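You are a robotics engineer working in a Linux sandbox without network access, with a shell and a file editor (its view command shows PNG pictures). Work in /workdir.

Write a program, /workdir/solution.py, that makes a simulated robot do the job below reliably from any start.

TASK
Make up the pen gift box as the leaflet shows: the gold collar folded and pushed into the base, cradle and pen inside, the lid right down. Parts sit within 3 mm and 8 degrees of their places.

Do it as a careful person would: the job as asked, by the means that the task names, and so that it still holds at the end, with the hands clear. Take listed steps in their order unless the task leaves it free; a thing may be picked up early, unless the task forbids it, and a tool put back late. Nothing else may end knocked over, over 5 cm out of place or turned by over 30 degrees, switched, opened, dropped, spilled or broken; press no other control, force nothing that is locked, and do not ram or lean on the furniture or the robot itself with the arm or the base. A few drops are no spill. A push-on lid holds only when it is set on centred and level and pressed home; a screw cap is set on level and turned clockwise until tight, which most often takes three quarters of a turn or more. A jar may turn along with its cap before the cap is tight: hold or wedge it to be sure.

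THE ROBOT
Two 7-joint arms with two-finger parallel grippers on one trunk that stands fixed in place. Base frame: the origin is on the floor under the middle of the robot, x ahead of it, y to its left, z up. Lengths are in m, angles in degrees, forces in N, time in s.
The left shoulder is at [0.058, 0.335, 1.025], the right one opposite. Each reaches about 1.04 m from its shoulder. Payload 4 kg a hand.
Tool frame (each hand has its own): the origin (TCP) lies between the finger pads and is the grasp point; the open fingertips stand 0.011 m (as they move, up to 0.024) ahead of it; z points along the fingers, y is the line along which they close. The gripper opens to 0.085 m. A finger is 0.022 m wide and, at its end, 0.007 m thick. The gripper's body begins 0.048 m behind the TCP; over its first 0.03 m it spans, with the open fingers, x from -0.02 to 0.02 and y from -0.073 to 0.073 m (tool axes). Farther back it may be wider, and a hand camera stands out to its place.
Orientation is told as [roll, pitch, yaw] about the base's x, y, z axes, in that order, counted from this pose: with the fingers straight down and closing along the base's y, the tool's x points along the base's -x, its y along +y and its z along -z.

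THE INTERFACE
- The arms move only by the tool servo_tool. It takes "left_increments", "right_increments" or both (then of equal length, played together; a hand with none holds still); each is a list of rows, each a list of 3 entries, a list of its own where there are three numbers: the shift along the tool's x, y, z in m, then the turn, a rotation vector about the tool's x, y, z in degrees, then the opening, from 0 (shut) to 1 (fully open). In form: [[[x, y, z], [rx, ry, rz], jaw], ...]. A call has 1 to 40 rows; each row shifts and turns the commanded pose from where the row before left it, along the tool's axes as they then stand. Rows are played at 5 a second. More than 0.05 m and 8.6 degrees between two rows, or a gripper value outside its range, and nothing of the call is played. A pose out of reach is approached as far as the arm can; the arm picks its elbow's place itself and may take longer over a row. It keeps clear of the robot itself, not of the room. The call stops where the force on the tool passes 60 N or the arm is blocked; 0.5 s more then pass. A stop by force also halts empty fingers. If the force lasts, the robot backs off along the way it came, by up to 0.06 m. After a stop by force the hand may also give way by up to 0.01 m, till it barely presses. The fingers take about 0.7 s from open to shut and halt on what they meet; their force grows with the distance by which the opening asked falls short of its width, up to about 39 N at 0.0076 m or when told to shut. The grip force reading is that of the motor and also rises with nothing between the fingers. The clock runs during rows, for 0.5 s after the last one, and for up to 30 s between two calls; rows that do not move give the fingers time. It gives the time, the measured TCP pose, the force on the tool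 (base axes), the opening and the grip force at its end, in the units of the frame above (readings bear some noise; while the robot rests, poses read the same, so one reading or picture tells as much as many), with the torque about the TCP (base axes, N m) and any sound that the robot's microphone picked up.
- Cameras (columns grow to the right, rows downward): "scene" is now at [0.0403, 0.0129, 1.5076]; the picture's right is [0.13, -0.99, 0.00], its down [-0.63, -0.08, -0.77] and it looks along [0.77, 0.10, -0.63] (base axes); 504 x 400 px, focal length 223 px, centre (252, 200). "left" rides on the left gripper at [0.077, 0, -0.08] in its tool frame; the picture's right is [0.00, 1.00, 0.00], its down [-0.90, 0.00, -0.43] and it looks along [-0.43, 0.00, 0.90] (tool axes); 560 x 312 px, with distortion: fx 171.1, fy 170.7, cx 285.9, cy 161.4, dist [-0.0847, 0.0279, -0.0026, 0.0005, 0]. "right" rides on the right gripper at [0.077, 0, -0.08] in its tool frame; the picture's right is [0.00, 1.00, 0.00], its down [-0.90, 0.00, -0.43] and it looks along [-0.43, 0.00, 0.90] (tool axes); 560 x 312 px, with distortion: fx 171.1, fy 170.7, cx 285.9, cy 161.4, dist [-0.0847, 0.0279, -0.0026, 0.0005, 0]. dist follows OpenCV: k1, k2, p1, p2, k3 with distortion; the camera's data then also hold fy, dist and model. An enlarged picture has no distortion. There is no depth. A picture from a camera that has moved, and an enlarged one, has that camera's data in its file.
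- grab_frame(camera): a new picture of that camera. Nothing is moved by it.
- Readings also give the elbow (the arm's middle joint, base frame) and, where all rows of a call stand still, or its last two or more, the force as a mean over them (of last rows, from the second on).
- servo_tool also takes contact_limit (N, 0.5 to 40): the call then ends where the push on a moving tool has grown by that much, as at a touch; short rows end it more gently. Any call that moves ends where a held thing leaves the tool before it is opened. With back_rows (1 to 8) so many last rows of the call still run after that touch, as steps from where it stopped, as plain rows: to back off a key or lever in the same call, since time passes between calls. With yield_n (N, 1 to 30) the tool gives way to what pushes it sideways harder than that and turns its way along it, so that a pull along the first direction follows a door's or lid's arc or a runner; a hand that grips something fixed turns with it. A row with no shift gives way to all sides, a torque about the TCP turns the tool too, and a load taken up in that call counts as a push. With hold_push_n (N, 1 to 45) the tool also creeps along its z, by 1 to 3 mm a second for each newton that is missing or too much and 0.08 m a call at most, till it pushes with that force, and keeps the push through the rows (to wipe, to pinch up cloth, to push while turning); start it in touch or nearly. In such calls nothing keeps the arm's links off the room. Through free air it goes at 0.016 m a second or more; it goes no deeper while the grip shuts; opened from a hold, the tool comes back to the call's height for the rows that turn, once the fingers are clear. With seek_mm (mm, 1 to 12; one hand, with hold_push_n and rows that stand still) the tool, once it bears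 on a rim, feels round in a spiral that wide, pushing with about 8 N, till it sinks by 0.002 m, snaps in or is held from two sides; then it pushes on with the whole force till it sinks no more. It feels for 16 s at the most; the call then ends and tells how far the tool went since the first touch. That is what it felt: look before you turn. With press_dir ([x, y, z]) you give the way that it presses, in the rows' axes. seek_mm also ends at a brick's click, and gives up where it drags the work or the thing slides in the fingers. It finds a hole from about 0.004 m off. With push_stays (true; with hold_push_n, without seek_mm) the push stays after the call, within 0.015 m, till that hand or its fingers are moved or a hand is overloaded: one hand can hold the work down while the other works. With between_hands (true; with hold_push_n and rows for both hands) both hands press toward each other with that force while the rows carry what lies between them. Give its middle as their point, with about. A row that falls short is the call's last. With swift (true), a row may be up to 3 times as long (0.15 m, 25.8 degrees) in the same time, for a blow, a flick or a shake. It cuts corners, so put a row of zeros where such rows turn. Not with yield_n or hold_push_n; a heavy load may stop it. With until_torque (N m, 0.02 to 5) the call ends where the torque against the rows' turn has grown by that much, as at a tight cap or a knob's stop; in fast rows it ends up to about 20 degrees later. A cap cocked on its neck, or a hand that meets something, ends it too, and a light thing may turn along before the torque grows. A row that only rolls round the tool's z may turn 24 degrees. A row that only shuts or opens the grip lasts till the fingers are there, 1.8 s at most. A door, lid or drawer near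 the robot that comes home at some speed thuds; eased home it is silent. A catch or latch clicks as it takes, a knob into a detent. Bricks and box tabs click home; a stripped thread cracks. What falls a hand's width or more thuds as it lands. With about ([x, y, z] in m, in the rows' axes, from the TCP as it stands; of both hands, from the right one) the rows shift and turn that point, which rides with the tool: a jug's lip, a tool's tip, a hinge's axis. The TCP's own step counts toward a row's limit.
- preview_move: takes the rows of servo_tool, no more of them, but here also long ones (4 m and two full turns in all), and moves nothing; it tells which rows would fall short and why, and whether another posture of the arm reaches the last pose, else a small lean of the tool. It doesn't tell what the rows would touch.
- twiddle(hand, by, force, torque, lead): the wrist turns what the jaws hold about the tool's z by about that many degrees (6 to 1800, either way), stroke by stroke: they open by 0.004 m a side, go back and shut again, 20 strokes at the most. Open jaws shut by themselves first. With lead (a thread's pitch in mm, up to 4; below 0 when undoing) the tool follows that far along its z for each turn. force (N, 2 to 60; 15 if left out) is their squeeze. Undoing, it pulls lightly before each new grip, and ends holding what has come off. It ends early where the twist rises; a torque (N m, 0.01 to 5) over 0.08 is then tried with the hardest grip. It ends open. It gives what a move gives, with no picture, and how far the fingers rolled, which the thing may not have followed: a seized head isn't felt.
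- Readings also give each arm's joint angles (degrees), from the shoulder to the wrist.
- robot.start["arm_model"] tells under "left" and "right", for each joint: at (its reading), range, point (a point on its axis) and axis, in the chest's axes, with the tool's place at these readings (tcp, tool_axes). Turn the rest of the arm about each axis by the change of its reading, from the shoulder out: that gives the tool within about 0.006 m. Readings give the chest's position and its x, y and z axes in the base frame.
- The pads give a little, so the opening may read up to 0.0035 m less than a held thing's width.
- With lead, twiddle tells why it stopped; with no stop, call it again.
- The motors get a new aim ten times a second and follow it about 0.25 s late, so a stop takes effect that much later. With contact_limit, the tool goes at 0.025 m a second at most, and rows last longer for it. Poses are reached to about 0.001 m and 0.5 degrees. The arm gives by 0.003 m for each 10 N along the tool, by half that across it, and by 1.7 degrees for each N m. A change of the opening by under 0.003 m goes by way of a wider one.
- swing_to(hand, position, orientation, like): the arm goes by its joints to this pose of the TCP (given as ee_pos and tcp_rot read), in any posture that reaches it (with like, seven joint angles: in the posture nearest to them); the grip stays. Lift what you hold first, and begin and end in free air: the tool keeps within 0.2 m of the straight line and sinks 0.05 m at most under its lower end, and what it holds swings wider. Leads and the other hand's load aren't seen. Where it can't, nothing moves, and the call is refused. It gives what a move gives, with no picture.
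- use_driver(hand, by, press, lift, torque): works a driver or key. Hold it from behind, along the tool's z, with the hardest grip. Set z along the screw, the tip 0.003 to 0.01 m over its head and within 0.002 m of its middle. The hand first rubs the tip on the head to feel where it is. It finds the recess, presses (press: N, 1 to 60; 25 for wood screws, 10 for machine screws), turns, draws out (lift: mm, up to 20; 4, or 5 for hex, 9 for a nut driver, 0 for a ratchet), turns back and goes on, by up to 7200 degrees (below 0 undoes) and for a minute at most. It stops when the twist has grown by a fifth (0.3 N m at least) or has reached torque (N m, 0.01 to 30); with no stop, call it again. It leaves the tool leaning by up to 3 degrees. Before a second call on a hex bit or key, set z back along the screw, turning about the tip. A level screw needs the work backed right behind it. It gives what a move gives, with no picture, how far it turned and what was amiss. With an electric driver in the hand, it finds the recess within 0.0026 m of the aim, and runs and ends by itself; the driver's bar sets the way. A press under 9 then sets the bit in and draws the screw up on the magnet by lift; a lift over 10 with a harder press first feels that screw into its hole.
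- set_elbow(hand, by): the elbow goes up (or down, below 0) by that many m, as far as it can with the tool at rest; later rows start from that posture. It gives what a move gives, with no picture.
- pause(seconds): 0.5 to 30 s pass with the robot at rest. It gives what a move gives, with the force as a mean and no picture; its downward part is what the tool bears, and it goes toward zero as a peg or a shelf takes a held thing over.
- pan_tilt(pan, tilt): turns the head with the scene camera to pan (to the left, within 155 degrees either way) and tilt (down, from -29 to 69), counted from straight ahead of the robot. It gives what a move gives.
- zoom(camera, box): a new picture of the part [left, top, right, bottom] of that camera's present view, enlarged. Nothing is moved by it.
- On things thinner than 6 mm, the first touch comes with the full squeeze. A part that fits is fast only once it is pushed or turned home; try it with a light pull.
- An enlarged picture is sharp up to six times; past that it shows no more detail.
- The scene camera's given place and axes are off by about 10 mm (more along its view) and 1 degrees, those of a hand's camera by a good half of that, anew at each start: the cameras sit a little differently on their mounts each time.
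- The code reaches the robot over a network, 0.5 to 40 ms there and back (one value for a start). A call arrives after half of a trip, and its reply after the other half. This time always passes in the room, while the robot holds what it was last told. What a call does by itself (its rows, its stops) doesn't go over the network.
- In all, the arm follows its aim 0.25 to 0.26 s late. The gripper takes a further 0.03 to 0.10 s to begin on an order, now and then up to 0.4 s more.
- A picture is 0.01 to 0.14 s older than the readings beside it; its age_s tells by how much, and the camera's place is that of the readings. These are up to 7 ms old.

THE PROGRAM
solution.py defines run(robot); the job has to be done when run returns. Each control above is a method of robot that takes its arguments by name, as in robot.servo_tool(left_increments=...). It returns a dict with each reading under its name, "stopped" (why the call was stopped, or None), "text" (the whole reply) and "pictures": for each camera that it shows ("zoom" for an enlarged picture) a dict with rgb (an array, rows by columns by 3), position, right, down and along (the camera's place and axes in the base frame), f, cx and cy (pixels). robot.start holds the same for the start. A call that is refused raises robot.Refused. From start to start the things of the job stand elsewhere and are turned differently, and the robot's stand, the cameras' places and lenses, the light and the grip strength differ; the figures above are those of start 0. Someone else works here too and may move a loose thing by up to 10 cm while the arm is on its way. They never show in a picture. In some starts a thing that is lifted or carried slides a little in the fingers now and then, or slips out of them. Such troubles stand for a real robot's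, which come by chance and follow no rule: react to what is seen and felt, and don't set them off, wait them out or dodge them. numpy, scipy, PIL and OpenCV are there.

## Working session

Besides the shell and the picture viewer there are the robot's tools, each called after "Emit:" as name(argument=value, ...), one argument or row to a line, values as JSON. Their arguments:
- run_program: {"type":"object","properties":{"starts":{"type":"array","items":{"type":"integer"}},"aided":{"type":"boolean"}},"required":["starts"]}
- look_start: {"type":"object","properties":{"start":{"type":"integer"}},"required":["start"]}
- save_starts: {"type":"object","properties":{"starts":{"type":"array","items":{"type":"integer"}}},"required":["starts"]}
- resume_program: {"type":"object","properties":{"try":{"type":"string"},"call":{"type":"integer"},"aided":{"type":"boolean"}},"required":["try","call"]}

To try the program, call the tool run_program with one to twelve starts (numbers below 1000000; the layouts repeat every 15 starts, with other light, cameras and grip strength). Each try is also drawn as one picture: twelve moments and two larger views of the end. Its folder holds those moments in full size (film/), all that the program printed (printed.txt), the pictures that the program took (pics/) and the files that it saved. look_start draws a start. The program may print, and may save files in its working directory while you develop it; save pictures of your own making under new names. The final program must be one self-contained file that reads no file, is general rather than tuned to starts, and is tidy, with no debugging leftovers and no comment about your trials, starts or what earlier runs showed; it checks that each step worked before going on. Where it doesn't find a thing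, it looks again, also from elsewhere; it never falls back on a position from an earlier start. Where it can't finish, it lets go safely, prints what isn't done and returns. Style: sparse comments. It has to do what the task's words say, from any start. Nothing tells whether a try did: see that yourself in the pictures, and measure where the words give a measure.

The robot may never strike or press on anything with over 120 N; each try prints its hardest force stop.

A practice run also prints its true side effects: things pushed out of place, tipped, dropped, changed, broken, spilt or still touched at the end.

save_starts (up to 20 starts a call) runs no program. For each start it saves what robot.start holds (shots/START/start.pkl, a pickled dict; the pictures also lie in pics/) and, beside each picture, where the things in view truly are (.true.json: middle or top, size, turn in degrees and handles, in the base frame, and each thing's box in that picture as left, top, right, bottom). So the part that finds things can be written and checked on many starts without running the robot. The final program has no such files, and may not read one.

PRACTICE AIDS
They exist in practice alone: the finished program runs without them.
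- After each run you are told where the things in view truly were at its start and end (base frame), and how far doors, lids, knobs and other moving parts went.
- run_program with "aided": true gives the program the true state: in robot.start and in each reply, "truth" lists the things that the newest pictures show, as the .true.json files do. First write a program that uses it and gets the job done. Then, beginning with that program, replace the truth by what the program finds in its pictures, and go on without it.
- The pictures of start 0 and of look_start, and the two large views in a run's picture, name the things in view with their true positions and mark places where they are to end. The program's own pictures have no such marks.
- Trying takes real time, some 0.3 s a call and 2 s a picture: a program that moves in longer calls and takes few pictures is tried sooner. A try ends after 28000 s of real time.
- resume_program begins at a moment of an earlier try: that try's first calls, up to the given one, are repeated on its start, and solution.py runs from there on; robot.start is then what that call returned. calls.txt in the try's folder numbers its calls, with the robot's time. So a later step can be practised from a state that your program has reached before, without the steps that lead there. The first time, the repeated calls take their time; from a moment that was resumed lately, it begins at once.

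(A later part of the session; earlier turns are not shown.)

```bash
cd /workdir; sed -n 1,300p dev/src/60_job.py
```

```text
class Job(Bench):
    """The steps of the leaflet."""
    CREASED, SPRUNG, HELD, PINCH = 40, 53, 60, 0.034

    def __init__(self, robot):
        super().__init__(robot)
        self.measured = None

    def placing_reach(self, box):
        """The reach that the worse hand has to spare when it sets something into the box."""
        lean = box.facing(Y).yaw
        return min(arm.spare_reach(box.p + Z * 0.11, downward(lean + 90 + 90 * arm.side, 25)) for arm in self.arms)

    def tray_reach(self, place):
        """The reach to spare when both hands hold the tray over a place."""
        if abs(wrap(place.yaw - 90, 180)) > 35:
            return -1.0
        tray = Thing('collar', place.p + Z * 0.05, place.facing(Y).R, [self.HELD] * 4)
        return min(arm.spare_reach(*self.pinch_pose(arm, tray, k)) for arm, k in zip(self.arms, (2, 3)))

    def working_reach(self, box):
        """The reach to spare for the next work on the box where it stands."""
        if abs(wrap(box.yaw - 90, 180)) > 35 or box.lean > 2 or box.p[2] > self.table + 0.004:
            return -1.0
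        if box.name != 'base':
            return self.placing_reach(box)
        pressing = max(arm.spare_reach(box.p + Z * 0.06, downward(box.facing(Y).yaw - 90, 12)) for arm in self.arms)
        return min(pressing, self.tray_reach(box))

    def handy(self, spot):
        """The reach to spare at a new place for a thing: what is needed, and what is wished for."""
        placing = self.placing_reach(spot)
        return (self.working_reach(spot) - 0.01, placing - 0.025) if spot.name == self.box else (placing + 0.1, 0)

    def shift(self, name):
        """Moves a thing to a free place within easy reach."""
        spot = self.free_spot(name, self.handy)
        if name == self.box:
            self.measured = None
        arm = self.take(name, self.approach(name, spot))
        self.put_down(arm, spot)
        if name == self.box:
            self.measure_box(arm)
        self.park(arm)

    def seated(self, name):
        box = self.things[self.box]
        return Thing(name, box.at(Z * SEATS[name]), box.R)

    def measure(self, name, arm):
        """Measures a thing from two places; gives the views."""
        views = []
        self.park(self.rig.other(arm))
        for swing in (0, 0, 0, 25, 25, 25):
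            self.things.update({part: self.seated(part) for part in self.packed})
            self.look_from(arm, self.things[name].p + Z * 0.02, swing, 42 if views else 14)
            views = self.sight(name, arm, views)
            if len(views) == 2:
                return views
        raise Setback(f'the {name} does not lie still')

    def measure_box(self, arm):
        """Measures the box and what is in it."""
        views = self.measure(self.box, arm)
        for view in views:
            view.about = view.others(self.box) + solids(self.box, self.things[self.box].parts())
        for name in self.packed:
            self.things[name] = fit(views, self.seated(name), [0.003, 0.001, 0.001, 0, 2, 1, *KINDS[name].play], 0.005)
            DBG.fit('packed', views, self.things[name])  #DBG
        self.measured = self.things[self.box]
        self.aim_scene(self.measured)

    def box_stands(self, view, within=0.0025):
        """Whether the scene camera shows the box where it was measured."""
        box = self.measured
        if not box or box is not self.things.get(self.box):
            return False
        seen = fit([view], box, [0.008, 0.008, 0, 0, 0, 4], 0.008)
        DBG.say('stands', seen.match, (seen.p - box.p) * 1e3, wrap(seen.yaw - box.yaw, 180))  #DBG
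        return seen.match > 0.45 and np.linalg.norm(seen.p - box.p) < within and abs(wrap(seen.yaw - box.yaw)) < 2

    def hides_box(self, name):
        """Whether a part has come to lie across the box where that was last measured."""
        hidden, place = self.box not in self.things, self.last_place(name)
        if self.measured is None or place is None or not self.measured.covers(place, 0.1) or (name in ('cradle', 'pen') and not hidden):
            return False
        box = self.things.setdefault(self.box, self.measured)
        across = any(box.covers(point, -0.004) for point in self.find(name).spread(0.9))
        if hidden and not across:
            self.lose(self.box, box.p)
        return across

    def prepare(self, name):
        """Looks over the table before a part goes in, and sees to it that the box stands measured and within reach."""
        loose = [part for part in SEATS if part not in self.packed and self.box in ('base', 'base' if part == 'collar' else 'box')]
        self.survey(self.box, *loose, 'rest')
        stands = self.box_stands(self.overview)
        if not stands and name in loose and self.hides_box(name):
            if name != 'collar':
                self.shift(name)
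            elif self.creased():
                self.shift_tray()
            else:
                return
            self.survey(self.box, *loose, 'rest')
        for _ in range(4):
            box = self.find(self.box)
            if self.working_reach(box) < 0.003:
                self.shift(self.box)
            elif not stands:
                self.measure_box(self.nearest(box.p))
            else:
                return
            stands = True
        raise Setback('the box does not stay within reach')

    def goal_for(self, name):
        """The place of a part: under the middle of the collar's top edges, or for the pen in its cradle."""
        box = self.things[self.box]
        if name == 'pen':
            shift = (self.things['cradle'].p - box.p) @ box.R * [0.5, 0.5, 0]
        else:
            edges = [crease + axes[:, 0] * FLAP for crease, axes in (flap_frame(k, box.form[k]) for k in range(4))]
            shift = [(edges[2][0] + edges[3][0]) / 2, (edges[0][1] + edges[1][1]) / 2]
        return self.seated(name).nudged(shift)

    def fetch(self, name):
        grip = self.approach(name, self.goal_for(name))
        if grip.awkward in (self.box, *SEATS):
            self.shift(grip.awkward)
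            grip = self.approach(name, self.goal_for(name))
        arm = self.take(name, grip)
        if abs(arm.load.R[1, 0]) > sin(3):
            raise Setback(f'the {name} sits askew in the fingers')
        return arm

    def hover(self, arm):
        """Holds the load just over its place, and gives the tool pose at that place."""
        name, height, top = arm.load.name, self.CARRY, KINDS[self.box].height
        for _ in range(7):
            goal = self.turned_for(arm, arm.load, self.goal_for(name))
            p, R = arm.load.hand_for(goal)
            if arm.spare_reach(p + Z * (top - SEATS[name]), R) < -0.004:
                raise Setback('the box is out of reach')
            arm.travel(p + Z * (height - SEATS[name]), R)
            view = self.picture('scene', np.r_[self.things[self.box].points(), arm.carried.points()], 0.02)
            if not self.box_stands(view):
                arm.travel(arm.p + Y * arm.side * 0.26 + Z * (self.CARRY + 0.02 - height), R)
                self.measure_box(self.rig.other(arm))
                self.park(self.rig.other(arm))
                height = self.CARRY
                continue
            self.check_load(arm, view)
            before, (p, R) = (p, R), arm.load.hand_for(goal)
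            if np.linalg.norm(p - before[0]) < 0.002 and np.linalg.norm(turn_of(R @ before[1].T)) < 1.5 and height < self.CARRY:
                break
            height = top + 0.012
        else:
            raise Setback(f'the {name} does not come to rest over the box')
        arm.move(np.r_[p[:2], arm.p[2] - 0.002], R)
        arm.ease_down(p + Z * (top + 0.003 - SEATS[name]), R, 3)
        DBG.say('poised', name, DBG.off(name, goal))  #DBG
        return p, R

    def presser(self, thing, height, gap):
        """A hand, brought over the thing, and its pose with both fingertips on the long axis at that height."""
        arms = sorted(self.arms, key=lambda arm: -arm.side * thing.p[1])
        options = [(arm, downward(thing.facing(Y).yaw - 90, tilt)) for tilt in (0, 6, 12) for arm in arms]
        arm, R = next((option for option in options if option[0].spare_reach(thing.p + Z * 0.07, option[1]) > 0), options[-2])
        self.park(self.rig.other(arm))
        p = thing.p + Z * height + R[:, 0] * (0.011 if R[2, 0] > 0.01 else 0) - R[:, 2] * fingertip(gap)
        self.rise(arm, 0.1)
        arm.travel(np.r_[p[:2], self.table + 0.12], R, gap)
        return arm, p, R

    def pinch_pose(self, arm, collar, k, bend=None, out=PINCH):
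        """The tool pose that pinches a flap over its top edge."""
        crease, axes = collar.flap(k, bend)
        return crease + axes[:, 0] * out, frame(-axes[:, 0], axes[:, 1] * (arm.side if k < 2 else -arm.side))

    def wall_pose(self, collar, k, bend, back=0.088):
        """The tool pose that pinches a long wall from its end."""
        crease, axes = collar.flap(k, bend)
        away = np.sign(collar.flap(k, 0)[1][0, 0])
        return crease + axes[:, 0] * 0.021 - collar.R[:, 0] * back, frame(collar.R[:, 0], axes[:, 0] * away)

    def creased(self):
        return min(self.find('collar').form[2:]) > 20

    def plan_edge_grip(self, collar, arms):
        options = []
        for arm, way, tilt in product(arms, (1, -1), (0, 14)):
            turned = collar.facing(collar.R[:, 0] * way)
            crease, axes = turned.flap(2)
            R = downward(turned.yaw + 180, tilt)
            tip = crease + axes[:, 0] * 0.021 + R[:, 2] * 0.009
            sunk = self.table + 0.011 * sin(tilt) - tip[2]
            if sunk > 0:
                tip += Z * sunk + R[:, 0] * 0.02 * sin(tilt) * [1, 1, 0]
            p = tip - R[:, 2] * fingertip(0.047)
            swing = wrap(bearing(R[:, 0]) - bearing(p - arm.shoulder))
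            spare = arm.spare_reach(p + Z * 0.05, R)
            if turned.form[2] < 20 and spare > 0 and abs(swing) < 130:
                depth, _ = self.crowding(p + finger_points(0.064) @ R.T, 'collar', 'support')
                options.append((tilt / 14 + abs(swing) / 90 + max(0, 0.03 - spare) * 30 + 1200 * depth, arm, p, R, turned, sunk > 0.004))
        if not options:
            raise Setback('no tab of the collar is within reach')
        return min(options, key=lambda option: option[0])[1:]

    def take_blank(self):
        """Grips a flat end tab across its edges and lifts the collar."""
        views = []
        for _ in range(7):
            arm, p, R, collar, on_table = self.plan_edge_grip(self.things['collar'], [arm] if views else self.arms)
            if len(views) == 2:
                break
            self.park(self.rig.other(arm))
            self.rise(arm, 0.07)
            arm.travel(p + Z * (0.05 if views else 0.11), R, 0.064)
            views = self.sight('collar', arm, views)
        else:
            raise Setback('the collar does not lie still')
        arm.travel(p + Z * 0.022, R, 0.056 if on_table else 0.064)
        self.grasp(arm, p, R, collar, 0.006 * on_table)
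        arm.move(arm.p + Z * 0.05, step=0.012)
        return arm

    def tray_place(self):
        """A place where both hands reach the creased collar: its block, unless that is unhandy and there is room elsewhere."""
        support = self.things['support']
        place = self.lying('collar', support.p, support.yaw, BLOCK_HEIGHT)
        if self.tray_reach(place) < 0.01 or self.crowding(place.spread(), 'support', 'collar')[1]:
            with suppress(Setback):
                return self.free_spot('collar', lambda spot: (self.tray_reach(spot) - 0.01, 0))
        return place

    def plan_wall_grip(self, collar, place):
        options = []
        for arm, way in product(self.arms, (1, -1)):
            tray = collar.facing(way * collar.R[:, 0])
            poses = [self.pinch_pose(arm, at, 0, tray.form[0], 0.04) for at in (tray, place.facing(Y))]
            spare = min(arm.spare_reach(p + lift, R) for p, R in poses for lift in (0, Z * 0.05 - R[:, 2] * 0.04))
            if spare > 0:
                p, R = poses[0]
                options.append((abs(wrap(bearing(R[:, 0]) - bearing(p - arm.shoulder))) + max(0, 0.04 - spare) * 3000, arm, p, R, tray))
        if not options:
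            raise Setback('no wall of the collar is within reach')
        return min(options, key=lambda option: option[0])[1:]

    def line_up(self, arm, p, R):
        """Brings the fingers in front of a flap that is to be pinched at this pose."""
        self.rise(arm, 0.1)
        arm.travel(p - R[:, 2] * 0.04 + Z * 0.05, R, 0.016)
        arm.raise_elbow(self.table + 0.4)
        arm.move(p - R[:, 2] * 0.04, R)

    def shift_tray(self):
        """Moves the creased collar by a long wall to where both hands reach it."""
        place = self.tray_place()
        arm, p, R, tray = self.plan_wall_grip(self.things['collar'], place)
        self.park(self.rig.other(arm))
        self.line_up(arm, p, R)
        self.pinch(arm, p, R)
        arm.carry(tray)
        arm.origin = place
        del self.things['collar']
        arm.move(arm.within_reach(p + Z * 0.05, R), step=0.012)
        arm.carry(self.see_collar(arm.carried, [arm]))
        self.put_back(arm)

    def take_tray(self):
        """Pinches both tabs of the creased collar where it lies; gives the tray."""
        for _ in range(3):
            self.measure('collar', self.nearest(self.things['collar'].p))
            tray = self.things['collar'].facing(Y)
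            poses = {arm: self.pinch_pose(arm, tray, k, out=0.04) for arm, k in zip(self.arms, (2, 3))}
            fingers = np.vstack([p + finger_points(0.016) @ R.T for p, R in poses.values()])
            if self.tray_reach(tray) > 0 and tray.lean < 6 and not self.crowding(fingers, 'collar', 'support')[1]:
                break
            self.shift_tray()
        else:
            raise Setback('the collar does not come within reach of both hands')
        for arm in self.arms:
            self.line_up(arm, *poses[arm])
        for arm in self.arms:
            self.pinch(arm, *poses[arm])
            arm.origin = tray
        del self.things['collar']
        return self.carry_tray(tray, tray, 0.05, 0.012)

    def see_collar(self, guess, arms, *more_views):
        """Measures the collar in the hands; it may droop from the tab at its +x end."""
        views = [*more_views, *[self.picture(arm.name, guess.points(), 0.015) for arm in arms]]
        play = (0.004, 0.003, 0.004, 3, 5, 2, 8, 8, 5, 5)
        collar = fit(views, guess, play, 0.012)
        if collar.match < 0.75:
            collar = best_of([collar] + [fit(views, guess.nudged([0, 0, -0.0016 * droop, 0, -droop]), play, 0.02) for droop in (-10, 0, 10, 20)])
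        DBG.fit('held', views, collar)  #DBG
        if collar.match < 0.5:
            raise Setback('the collar does not sit in the fingers')
```

```bash
cd /workdir; sed -n 300,600p dev/src/60_job.py; cat dev/src/90_debug.py
```

```text
            raise Setback('the collar does not sit in the fingers')
        self.bends = collar.form
        return collar

    def present(self, holder, station):
        """Holds the collar's floor at the station."""
        for _ in range(3):
            if not holder.gripping:
                raise Setback('the collar has slipped out')
            collar = self.see_collar(holder.carried, [holder])
            holder.carry(collar)
            if np.linalg.norm(collar.at(-X * HINGE_X) - station.at(-X * HINGE_X)) < 0.0025 and np.linalg.norm(collar.p - station.p) < 0.002:
                break
            holder.sync()
            holder.move(*holder.load.hand_for(station), rows=3)
            holder.move(rows=1)
        return collar

    def pinch(self, arm, p, R):
        arm.settle(0.001)
        arm.move(p, R, step=0.015)
        arm.move(gap=0.0, rows=5)
        arm.move(rows=2)
        DBG.say('pinch', arm.name, arm.width, arm.force, self.rig.other(arm).force)  #DBG
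        if not 0.0006 < arm.width < 0.004:
            raise Setback('the fingers missed the card')

    def crease_wall(self, holder, worker, collar, k):
        start = collar.form[k]
        worker.move(*self.wall_pose(collar, k, start, 0.135), 0.032)
        self.pinch(worker, *self.wall_pose(collar, k, start))
        bends = [*np.linspace(start, 112, 19)[1:], *np.linspace(112, 60, 8)[1:]]
        holder.load.form[k] = self.bends[k] = self.SPRUNG
        self.rig.play({worker: [(*self.wall_pose(collar, k, bend), 0.0) for bend in bends]})
        worker.move(gap=0.017, rows=3)
        worker.move(worker.p - collar.R[:, 0] * 0.06)

    def crease_tabs(self, holder, worker, collar):
        """Takes a tab in each hand and bends both; gives the tray as it then hangs."""
        worker.move(*self.pinch_pose(worker, collar, 3, out=0.078), 0.036)
        self.pinch(worker, *self.pinch_pose(worker, collar, 3))
        worker.carry(collar)
        worker.origin, holder.load = holder.origin, None
        holder.move(gap=0.068, rows=3)
        holder.move(holder.p + Z * 0.04)
        seen = self.see_collar(collar.nudged([0, 0, -0.005, 0, 3.5, 0, 0, 0, -3.5, 3.5]), [holder])
        holder.move(holder.p + collar.R[:, 0] * 0.05)
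        holder.travel(*self.pinch_pose(holder, seen, 2, out=0.09), 0.036)
        holder.raise_elbow(self.table + 0.4)
        self.pinch(holder, *self.pinch_pose(holder, seen, 2))
        holder.carry(seen)
        holder.move(*self.pinch_pose(holder, collar, 2, seen.form[2]), rows=3)
        turns = [(seen.form[2], collar.form[3]), (55, 115), (115, 55), (self.HELD, self.HELD)]
        bends = np.vstack([np.linspace(a, b, int(np.abs(np.subtract(a, b)).max() / 5) + 2)[1:] for a, b in zip(turns, turns[1:])])
        self.bends = np.r_[collar.form[:2], self.SPRUNG, self.SPRUNG]
        tray = Thing('collar', collar.p, collar.R, [*collar.form[:2], self.HELD, self.HELD])
        try:
            self.rig.play({arm: [(*self.pinch_pose(arm, collar, k, bend), 0.0) for bend in bends[:, k - 2]] for arm, k in ((holder, 2), (worker, 3))})
        finally:
            for arm in self.arms:
                arm.carry(tray)
        DBG.say('swept', holder.force, worker.force)  #DBG
        return tray

    def carry_tray(self, tray, place, height, step=0.02):
        """Moves both hands together so that the tray comes to a height over a place."""
        p, R = place.p + Z * height, place.facing(tray.R[:, 0]).R
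        turn = turn_of(R @ tray.R.T)
        n = int(max(np.linalg.norm(p - tray.p) / step, np.linalg.norm(turn) / 4)) + 1
        for arm in self.arms:
            arm.carry(tray)
        self.rig.play({arm: [(tray.p + (p - tray.p) * t + spin(turn * t) @ (arm.p - tray.p), spin(turn * t) @ arm.R, arm.gap)
                             for t in [*np.arange(1, n + 1) / n, 1.0]] for arm in self.arms})
        return tray.placed(p, R)

    def release_tray(self, tray):
        self.things['collar'] = Thing('collar', tray.p, tray.R, [*tray.form[:2], self.SPRUNG, self.SPRUNG])
        for arm in self.arms:
            arm.load = None
        self.rig.play({arm: arm.line(gap=0.017, rows=4) for arm in self.arms})
        self.rig.play({arm: arm.line(arm.p - arm.R[:, 2] * 0.05, rows=4) for arm in self.arms})

    def off_centre(self, tray):
        """How far the worse end of the tray is beside its place over the base."""
        base = self.things['base'].facing(tray.R[:, 0])
        return max(np.abs((tray.at(end) - base.at(end)) @ base.R)[:2].max() for end in (X * HINGE_X, -X * HINGE_X))

    def set_tray(self, tray):
        base = self.things['base']
        tray = self.carry_tray(tray, base, 0.085)
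        for height in (0.05, 0.03, 0.03, 0.03):
            tray = self.carry_tray(tray, base, height)
            if not self.box_stands(self.picture('scene', base.points(), 0.04), 0.007):
                raise Setback('the base has been moved')
            tray = self.see_collar(tray, self.arms)
            if height < 0.04 and self.off_centre(tray) < 0.001:
                break
        self.release_tray(self.carry_tray(tray, base, BASE_HEIGHT, 0.004))

    def fold_collar(self):
        """Creases all four walls in the air; gives the tray, held by both tabs."""
        holder = self.take_blank()
        worker = self.rig.other(holder)
        station = Thing('collar', [0.6, 0, self.table + 0.144], spin(90 * holder.side * Z))
        holder.travel(*holder.load.hand_for(station))
        p, R = self.wall_pose(station, 0, 0, 0.17)
        worker.travel(p + Z * 0.04, R, 0.032)
        collar = self.present(holder, station)
        for k in sorted((0, 1), key=lambda k: station.flap(k, 0)[0][0]):
            for _ in range(3):
                if collar.form[k] < self.CREASED:
                    self.crease_wall(holder, worker, collar, k)
                    collar = self.present(holder, station)
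        return self.crease_tabs(holder, worker, collar)

    def press_collar(self):
        base = self.things[self.box]
        arm, bottom, _ = self.presser(base, FLOOR + CARD, 0.076)
        if self.box == 'base':
            tray = self.things['collar'] = self.see_collar(self.things['collar'], [arm])
            DBG.say('on rim', self.off_centre(tray), tray.lean, DBG.where('base', 'collar'))  #DBG
            if self.off_centre(tray) > 0.0025 or abs(tray.R[2, 1]) > sin(2.3):
                raise Setback('the collar does not sit squarely on the base')
        arm.move(bottom + Z * 0.026, step=0.02)
        arm.settle(0.001)
        short = arm.lower(bottom, 17, 0.016)
        DBG.say('pressed', short, arm.force, arm.width, (arm.pos-bottom)*1e3, DBG.where('base'))  #DBG
        arm.move(np.r_[bottom[:2], arm.pos[2] + 0.012], step=0.006)
        self.rise(arm, 0.12)
        if short > 0.006:
            raise Setback('the collar did not go down')
        for name in ('base', 'collar'):
            self.things.pop(name, None)
        self.box, self.things['box'] = 'box', Thing('box', base.p, base.R)
        self.measure_box(arm)
        if short > 0.003 or self.measured.form[4:].mean() > 0.0025:
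            raise Setback('the collar is not right down')

    def collar_step(self):
        self.prepare('collar')
        if self.box == 'base':
            self.set_tray(self.take_tray() if self.creased() else self.fold_collar())
        self.press_collar()

    def confirm(self, name, arm):
        """Measures whether a part lies in its place, and counts it as packed if so."""
        self.packed = [part for part in self.packed if part != name] + [name]
        self.measure_box(arm)
        part, seat = self.things[name], self.seated(name)
        if part.match < 0.55 or part.lean > 1.5 or np.hypot(*(part.p - seat.p)[:2]) > 0.0026:
            self.packed.remove(name)
            self.lose(name, seat.p)
        return name in self.packed

    def pack(self, name, insert):
        self.prepare(name)
        place = self.last_place(name)
        if place is not None and self.on_box(name, place) and self.confirm(name, self.nearest(place)):
            return
        if not self.confirm(name, insert()):
            raise Setback(f'the {name} is not in its place')

    def insert_cradle(self):
        arm = self.fetch('cradle')
        for _ in range(4):
            p, R = self.hover(arm)
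            short = arm.lower(p, 8, 0.008)
            DBG.say('cradle down', (arm.pos - p) * 1e3, arm.force)  #DBG
            if short < 0.008:
                self.let_go(arm, 0.0033)
                return arm
            arm.move(p + Z * self.CARRY, step=0.015)
        raise Setback('the cradle does not go in')

    def over_cradle(self, p, R, room):
        """The position raised until the fingertips stay that far over the cradle."""
        lowest = (p + finger_points(PEN_WIDTH) @ R.T)[:, 2].min()
        return p + Z * max(0.0, self.seated('cradle').p[2] + CRADLE_HEIGHT + room - lowest)

    def slide_pen(self):
        """Draws a pen that lies too far along the cradle to the middle of it."""
        goal = self.goal_for('pen')
        _, arm, p, R, _, _ = self.approach('pen', goal)
        pen, p = self.things['pen'], self.over_cradle(p, R, -0.001)
        arm.travel(p + Z * 0.025, R, PEN_WIDTH + 0.004)
        self.grasp(arm, p, R, pen)
        arm.move(arm.p + Z * 0.002)
        arm.move(arm.p + (goal.p - pen.p) * [1, 1, 0], rows=3)
        return arm

    def insert_pen(self):
        off = (self.find('pen').p - self.seated('pen').p) @ self.things[self.box].R
        if all(np.abs(off) < (0.012, 0.004, 0.007)):
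            arm = self.slide_pen()
        else:
            arm = self.fetch('pen')
            p, R = self.hover(arm)
            p = self.over_cradle(p, R, 0.001)
            arm.move(p + Z * 0.004, rows=3)
            arm.settle(0.0005)
            if arm.lower(p, 2.5) > 0.0015:
                arm.move(arm.pos + Z * 0.002, rows=2)
            DBG.say('pen down', (arm.pos - p) * 1e3, arm.force, DBG.where('pen', 'cradle'))  #DBG
        # Between the walls the fingers open only a little, and could catch the cradle's ridge: they open wide just above.
        arm.load = None
        arm.move(gap=PEN_WIDTH + 0.003, rows=4)
        arm.move(arm.p + Z * 0.005, rows=2)
        self.let_go(arm, 0.009)
        return arm

    def insert_lid(self, arm):
        # A lid that has begun to go on is never lifted again: it would draw the collar out.
        p, R = self.hover(arm)
        short = arm.ease_down(p, R, 22)
        DBG.say('lid push', short, arm.force, arm.read('torque'))  #DBG
        self.let_go(arm)

    def lid_step(self):
        self.prepare('lid')
        if self.box == 'box':
            self.insert_lid(self.fetch('lid'))
            box = self.things['box']
            self.box, self.packed = 'closed', []
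            self.things = {'closed': Thing('closed', box.p, box.R)}
        arm, top, _ = self.presser(self.things['closed'], BASE_HEIGHT + LID_HEIGHT, 0.076)
        arm.move(top + Z * 0.014, step=0.02)
        short = arm.lower(top - Z * 0.003, 12, 0.008) - 0.003
        DBG.say('lid press', short, arm.force, arm.read('torque'))  #DBG
        self.rise(arm, 0.1)
        self.measure_box(arm)
        if short > 0.003 or self.measured.form[2] > 0.003:
            raise Setback('the lid is not right down')
        if np.abs(self.measured.form[:2]).max() > 0.0025:
            raise Setback('the lid is not centred')

    def recover(self):
        """Frees the hands: what they still hold is set down, what they have lost is noted."""
        for arm in self.arms:
            arm.sync()
        bearer = max(self.arms, key=lambda arm: (bool(arm.load), arm.gripping))
        if bearer.load:
            held, holders = bearer.carried, [arm for arm in self.arms if arm.gripping]
            if len(holders) == 2 and all(arm.load for arm in holders):
                self.put_tray_back(held)
            elif holders:
                carrier = bearer if bearer.gripping else holders[0]
                carrier.carry(held)
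                carrier.origin = bearer.origin
                self.release(self.rig.other(carrier))
                self.put_back(carrier)
            else:
                self.lose(held.name, held.p)
        for arm in self.arms:
            self.release(arm)

    def release(self, arm):
        if arm.load or arm.gap == 0:
            self.let_go(arm, 0.016 if arm.gap == 0 else 0.0033)
        self.park(arm)

    def put_tray_back(self, tray):
        place = self.tray_place()
        tray = self.carry_tray(tray, tray, max(0.0, self.table + 0.07 - tray.p[2]))
        tray = self.carry_tray(tray, place, 0.06)
        self.release_tray(self.carry_tray(tray, place, 0.004, 0.008))

    def work(self):
        steps = {'measuring the table': self.calibrate,
                 'collar': self.collar_step,
                 'cradle': lambda: self.pack('cradle', self.insert_cradle),
                 'pen': lambda: self.pack('pen', self.insert_pen),
                 'lid': self.lid_step}
        left, setbacks = list(steps), 0
        while left and setbacks < 8:
            try:
                if setbacks:
                    self.recover()
                DBG.step(left[0])  #DBG
                steps[left[0]]()
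                DBG.say('DONE', left[0], DBG.where('base', 'collar', 'cradle', 'pen', 'lid'))  #DBG
                left, setbacks = left[1:], 0
            except Setback as why:
                print(f'{left[0]}: {why}')
                DBG.trace()  #DBG
                setbacks += 1
        for tidy_up in (self.recover, *[lambda arm=arm: self.release(arm) for arm in self.arms]):
            with suppress(Setback):
                tidy_up()
        print('Not done: ' + ', '.join(left) if left else 'The gift box is made up.')


def run(robot):
    DBG.begin(robot)  #DBG
    Job(robot).work()
    DBG.end()  #DBG




import pickle, traceback, os, time
np.set_printoptions(precision=2, suppress=True, linewidth=200)
class DBG:
    T = {}; n = 0; now = {}; calls = 0; rig = None; inhand = {}
    NAMES = {'base': 'pen box base', 'box': 'pen box base', 'closed': 'pen box base', 'collar': 'gold card collar', 'cradle': 'velvet pen cradle', 'pen': 'lacquer pen', 'lid': 'pen box lid', 'rest': 'pen rest'}
    @classmethod
    def begin(c, robot):
        c.T = {}; c.n = 0; c.calls = 0; c.inhand = {}; c.rig = None
        c.note(robot.start)
        plain = getattr(Rig, 'plain', Rig.call); Rig.plain = plain
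        def call(rig, tool, **kw):
            r = plain(rig, tool, **kw); c.calls += 1; c.rig = rig
            c.note(r)
            if 'left_joint angles' in r and tool != 'zoom':
                with open('joints.txt', 'a') as f: f.write('%d %s L %s %s R %s %s\n' % (c.calls, c.stack().ljust(40), np.round(r['left_joint angles']).astype(int), np.round(np.array(r['left_ee_pos'])*1e3), np.round(r['right_joint angles']).astype(int), np.round(np.array(r['right_ee_pos'])*1e3)))
            if r['stopped'] and 'as much as was asked' not in r['stopped']: c.say('STOP', r['stopped'][:150], c.stack())
            for k in r:
                if 'sound' in k or 'heard' in k or 'microph' in k or ('out of reach' in k and tool != 'set_elbow'): c.say('NOTE', k, str(r[k])[:150], c.stack())
            return r
        Rig.call = call
    @staticmethod
    def stack(): return '>'.join([f.name for f in traceback.extract_stack() if f.name not in ('call', 'play', 'run', 'work', '<module>', 'stack', 'note')][-4:])
    @classmethod
    def note(c, r):
        if 'clock' in r: c.now = r
        rig = c.rig
        held = {c.NAMES[a.load.name]: a for a in (rig.arms if rig else ()) if a.load}
        c.inhand = {k: v for k, v in c.inhand.items() if k in held and v[0] is held[k]}
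        for o in r.get('truth') or []:
            name, old = o['name'], c.T.get(o['name'])
            if name in held:
                a = held[name]; rel = (np.array(o['centre'])-a.pos) @ a.axes*1e3
                if name in c.inhand and np.abs(rel-c.inhand[name][1]).max() > 2.5 and 'crease' not in c.stack():
                    c.say('SLIDE', name, c.inhand[name][1].round(1), '->', rel.round(1), 'tilt', o.get('tilt'), 'z', o['centre'][2], 'w', a.width, c.stack())
                c.inhand[name] = a, rel
            elif old and rig and 'wall' not in name and not ('pen box base' in held and name != 'pen box lid' and np.linalg.norm(np.subtract(o['centre'], held['pen box base'].pos)) < 0.06):
                d = np.linalg.norm(np.subtract(o['centre'], old['centre']))
                near = min(np.linalg.norm(a.pos-old['centre']) for a in rig.arms)
                if d > 0.007 and 'press_collar' not in c.stack(): c.say('MOVED', name, old['centre'], old.get('yaw'), '->', o['centre'], o.get('yaw'), 'tilt', o.get('tilt'), 'hand %.2f' % near, c.stack())
            c.T[name] = o
    @classmethod
    def say(c, *a):
        with open('log.txt', 'a') as f: print('[%d %.0fs]' % (c.calls, c.now.get('clock', 0)), *[round(float(x), 4) if isinstance(x, float) else x for x in a], file=f)
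    @classmethod
    def where(c, *names):
        return ' '.join('%s%s y%s t%s' % (n, o['centre'], o.get('yaw'), o.get('tilt')) for n in names for o in [c.T.get(c.NAMES[n])] if o)
    @classmethod
    def off(c, name, goal):
        o, b = c.T.get(c.NAMES[name]), c.T.get(c.NAMES['cradle' if name == 'pen' else 'collar'])
        return o and b and '%s yaw %.0f tilt %s' % (((np.array(o['centre']) - b['centre']) @ goal.R * 1e3).round(1), wrap(o['yaw'] - b['yaw'], 180), o['tilt'])
    @classmethod
    def step(c, name): c.say('=====', name)
    @classmethod
    def trace(c):
        import sys
        c.say('SETBACK', sys.exc_info()[1], 'at', ' > '.join('%s:%d' % (f.name, f.lineno) for f in traceback.extract_tb(sys.exc_info()[2])))
    @classmethod
    def fit(c, tag, views, thing):
        key = thing.name; o = c.T.get(c.NAMES.get(key)); txt = ''
        scene = views[-1].camera.name == 'scene'
        if o:
            h = 0.00075 if key == 'collar' else o['size'][2]/2
            e = (thing.at([0, 0, h])-o['centre'])*1e3
            txt = 'err %s yaw %.1f' % (e.round(1), wrap(thing.yaw-o['yaw'], 180))
            if key == 'collar': txt += ' walls %s' % {k.split()[3][0]: round(v['now']) for k, v in c.T.items() if 'wall' in k}
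            if tag == 'held' and key != 'pen': txt += ' t%s' % o.get('tilt')
            if scene and np.hypot(*e[:2]) > 25 and thing.match < 0.4: return
        elif scene and thing.match < 0.3: return
        c.n += 1
        c.say('#%d' % c.n, key, tag, views[-1].camera.name, (thing.p*1e3).round(1), 'tilt', np.degrees(thing.R[2, :2]).round(1), np.r_[thing.form[:4]*(1e3 if key in ('closed', 'pen') else 1), thing.form[4:]*1e3].round(1) if len(thing.form) else '', 'm', np.array(thing.matches) if thing.match else 0, txt)
        pack = lambda t: (t.name, t.p, t.R, t.form)
        with open('fits.pkl', 'ab') as f: pickle.dump(dict(n=c.n, tag=tag, truth=dict(c.T), thing=pack(thing), guess=pack(thing.dbg[3]), play=thing.dbg[4], reach=thing.dbg[5],
            views=[dict(cam=(v.camera.name, v.camera.white, v.camera.offset.copy()), about=[tuple(s) for s in v.about], png=cv2.imencode('.png', v.rgb.astype(np.uint8))[1],
                        pic=dict(position=v.origin, right=v.axes[:, 0], down=v.axes[:, 1], along=v.axes[:, 2], f=v.f, cx=v.centre[0]+0.5, cy=v.centre[1]+0.5)) for v in views]), f)
    @classmethod
    def end(c):
        c.say('end', 'cpu', time.process_time())
```

```bash
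cd /workdir; cat /tmp/d.py; cat dev/lib.py; ls; ls tries 2>/dev/null | tail -5
```

```text
import sys, json; sys.path.insert(0, '/workdir')
from dev.lib import *
views, t, f = replay('048_start45', 37); box = replay('048_start45', 33)[1]; cam = views[0].camera
P = [p for p in sorted(glob.glob('/workdir/runs/048_start45/pics/2[3-5]*_zoom.json')) if json.load(open(p))['position'][2] > 1.4]
d = json.load(open(P[0])); d['rgb'] = cv2.imread(P[0].replace('json', 'png'))[..., ::-1]
v = View(cam, d, solids('box', box.parts()))
print(P[0], cam.offset, cam.white)
r = fit([v], box, [0], 0.015, [cam]); m, g = r.dbg[0][0], r.dbg[1][0]
print(r.match, (r.offsets[0]-cam.offset)*1e3); print(np.c_[m[:, 5:], m[:, 3:5], g][::9].round(1).T)
c = v.project(box.at([0, 0, 0.02])).astype(int); s = 3
im = draw(v, [box], s); mp = cv2.resize(maps(v), None, fx=s, fy=s)
crop = lambda a: a[(c[1]-65)*s:(c[1]+60)*s, (c[0]-130)*s:(c[0]+130)*s]
cv2.imwrite('/tmp/t.png', np.vstack([crop(im), crop(mp)])[..., ::-1])
import glob, pickle, numpy as np
from dev.data import *
for f in sorted(glob.glob('/workdir/dev/src/[1-8]*.py')): exec(compile(open(f).read(), f, 'exec'))
class DBG:
    say = fit = step = trace = staticmethod(lambda *a, **k: None)
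NAMES = {'base': 'pen box base', 'box': 'pen box base', 'closed': 'pen box base', 'collar': 'gold card collar', 'cradle': 'velvet pen cradle', 'pen': 'lacquer pen', 'lid': 'pen box lid', 'rest': 'pen rest'}
np.set_printoptions(precision=2, suppress=True, linewidth=200)
def fits(run):
    with open(glob.glob(f'/workdir/runs/{run}/fits.pkl')[0], 'rb') as f:
        while True:
            try: yield pickle.load(f)
            except EOFError: return
def views_of(f):
    views = []
    for v in f['views']:
        c = Camera(v['cam'][0]); c.white, c.offset = v['cam'][1:]
        views.append(View(c, dict(v['pic'], rgb=cv2.imdecode(v['png'], 1)), [Solid(n, 'pen' if n == 'pen' else t, p) for n, t, p in v['about']]))
    return views
def replay(run, n):
    f = next(x for x in fits(run) if x['n'] == n)
    return views_of(f), Thing(*f['thing']), f
def err(thing, f):
    o = f['truth'][NAMES[thing.name]]; h = 0.00075 if thing.name == 'collar' else o['size'][2]/2
    return np.r_[(thing.at([0, 0, h])-o['centre'])*1e3, wrap(thing.yaw-o['yaw'], 180)]
def draw(view, things=(), scale=1.5, occl=True):
    im = cv2.resize(view.rgb.astype(np.uint8), None, fx=scale, fy=scale, interpolation=cv2.INTER_CUBIC)
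    def P(uv): return tuple(int(x) for x in ((np.array(uv)+0.5)*scale-0.5)*16)
    if occl:
        g = np.stack(np.meshgrid(np.arange(0, view.size[0], 2.), np.arange(0, view.size[1], 2.)), -1)
        m = cv2.resize(view.hidden(g).astype(np.uint8), im.shape[1::-1], interpolation=cv2.INTER_NEAREST)
        cv2.drawContours(im, cv2.findContours(m, cv2.RETR_LIST, cv2.CHAIN_APPROX_SIMPLE)[0], -1, (0, 120, 255), 1)
    for t in things:
        parts = t.parts()
        for r, c in zip(*outline(view, t.name, parts, 0.0)):
            g = borders(view, c, r[None, 6:], r[None, 3:5], 3)[0]
            cv2.circle(im, P(r[6:]), 16, (0, 255, 0) if abs(g) < 0.6 else (0, 255, 255) if abs(g) < 1.3 else (255, 0, 255), -1, cv2.LINE_AA, 4)
    return im
def maps(view, names=('black', 'green', 'gold')):
    return (np.dstack([view.maps[n] for n in names])*255).astype(np.uint8)
dev
pics
runs
shots
solution.py
start0
tile.py
```

View /tmp/t.png

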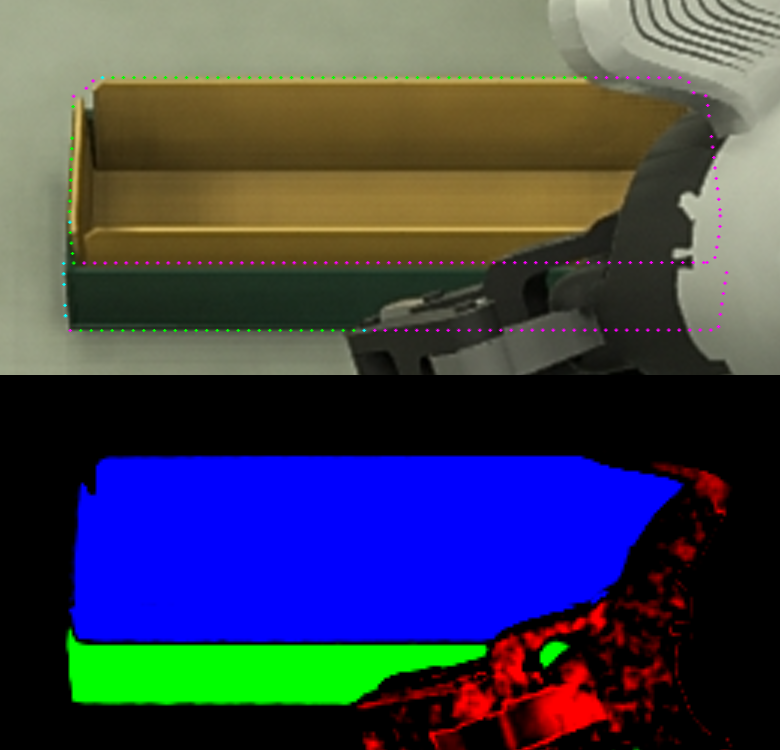

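```bash
cd /workdir; grep -n "stands\|SETBACK\|aim" runs/048_start43/log.txt | head -20; grep -h " aim " runs/04[78]_*/log.txt | awk '{print $4}' | sort -n | awk '{a[NR]=$1} END {print NR, a[1], a[int(NR*0.05)], a[int(NR*0.25)], a[int(NR/2)]}'; grep -h " stands " runs/04[78]_*/log.txt | awk '{print $4}' | sort -n | awk '{a[NR]=$1} END {print NR; for(i=1;i<=40;i++) printf "%s ", a[i]}'; cat dev/show.py; cat dev/lidstat.py
```

```text
3:[40 65s] aim 0.9877 [ 4.72  0.86 -6.93  0.22  0.53 -0.29]
23:[74 113s] aim 1.0 [ 0.08  0.62 -3.81 -0.08 -0.   -0.28]
37:[149 223s] stands 0.6087 [-0.37 -0.22  0.  ] -0.3721
39:[154 225s] stands 0.3714 [-0.15 -0.11  0.  ] -0.2707
40:[154 225s] SETBACK the base has been moved at work:1730 > collar_step:1593 > set_tray:1545
42:[166 253s] stands 0.9818 [-0.05 -0.8   0.  ] -0.041
47:[188 287s] stands 0.7303 [-0.44 -0.25  0.  ] -0.4138
49:[193 289s] stands 0.3529 [0.08 0.12 0.  ] 0.0032
50:[193 289s] SETBACK the base has been moved at work:1730 > collar_step:1593 > set_tray:1545
53:[205 318s] stands 0.9828 [-0.01 -0.68  0.  ] -0.0807
59:[231 356s] stands 0.9294 [-0.08 -0.03  0.  ] -0.1016
61:[236 358s] stands 0.3649 [-0.52 -0.27  0.  ] -0.4898
62:[236 358s] SETBACK the base has been moved at work:1730 > collar_step:1593 > set_tray:1545
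65:[249 393s] stands 1.0 [-0.08 -0.65  0.  ] -0.1425
70:[274 429s] stands 0.8118 [-0.19 -0.08  0.  ] -0.1614
72:[279 432s] stands 0.411 [-0.47 -0.26  0.  ] -0.5137
73:[279 432s] SETBACK the base has been moved at work:1730 > collar_step:1593 > set_tray:1545
75:[291 460s] stands 0.9828 [-0.04 -0.68  0.  ] -0.1432
81:[316 498s] stands 0.9405 [-0.26 -0.1   0.  ] -0.2063
83:[321 502s] stands 0.4459 [-0.14 -0.03  0.  ] -0.2309
118 0.669 0.7059 0.8516 0.9733
224
0.3529 0.3649 0.3714 0.411 0.4225 0.4225 0.4459 0.6071 0.6087 0.6098 0.6266 0.6282 0.6316 0.6352 0.6474 0.6709 0.6827 0.6883 0.7011 0.7079 0.719 0.725 0.7285 0.729 0.7303 0.7326 0.7368 0.7407 0.7547 0.7558 0.7578 0.7662 0.7778 0.7824 0.7871 0.79 0.7904 0.81 0.8118 0.816 import sys; sys.path.insert(0, '/workdir')
from dev.lib import *
ims, labels = [], []
for a in sys.argv[1:]:
    if ':' not in a: continue
    run, ns = a.split(':')
    for n in ns.split(','):
        views, t, f = replay(run, int(n))
        for v in views: ims.append(draw(v, [] if 'raw' in sys.argv else [t], 1.3, 'raw' not in sys.argv)); labels.append(f'{run} #{n} {t.name}')
sheet(ims, 2, labels=labels)
import sys, glob, re, numpy as np
np.set_printoptions(precision=1, suppress=True)
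for d in sorted(d for p in sys.argv[1:] for d in glob.glob(f'/workdir/runs/{p}*')):
    try: L = open(d+'/log.txt').read().split('\n')
    except OSError: continue
    out = []
    for i, l in enumerate(L):
        if 'poised lid' in l:
            E = []
            for m in L[i+1:]:
                if ' ease ' not in m: break
                E.append([float(x) for x in re.findall(r'-?\d+\.\d*', m[m.index('ease'):])])
            E = np.array(E); k = E[:, 8].argmax(); c = np.argmax(E[:, 8] > 2)
            out.append('lid n%d F%.0f at z%.1f first %s yaw %.1f T%s end %.1f' % (len(E), E[k, 8], E[k, 2], E[c, :3], E[c, 5], (E[k, 9:11]/E[k, 8]*1e3).round(), E[-1, 2]))
        if 'cradle down' in l: out.append('cr' + l[l.index('['  , 5):l.index(']', 16)+1])
        if 'on rim' in l: out.append('rim %.1f' % (float(l.split()[4])*1e3))
        if 'SLIDE' in l: out.append('slide-' + l.split('SLIDE')[1].split('[')[0].split()[-1])
        if 'MOVED' in l: out.append('MOVED-' + l.split('MOVED')[1].split('[')[0].split()[-1])
        if 'SETBACK' in l: out.append('SETBACK')
    print(d.split('/')[-1], ' '.join(out))
```

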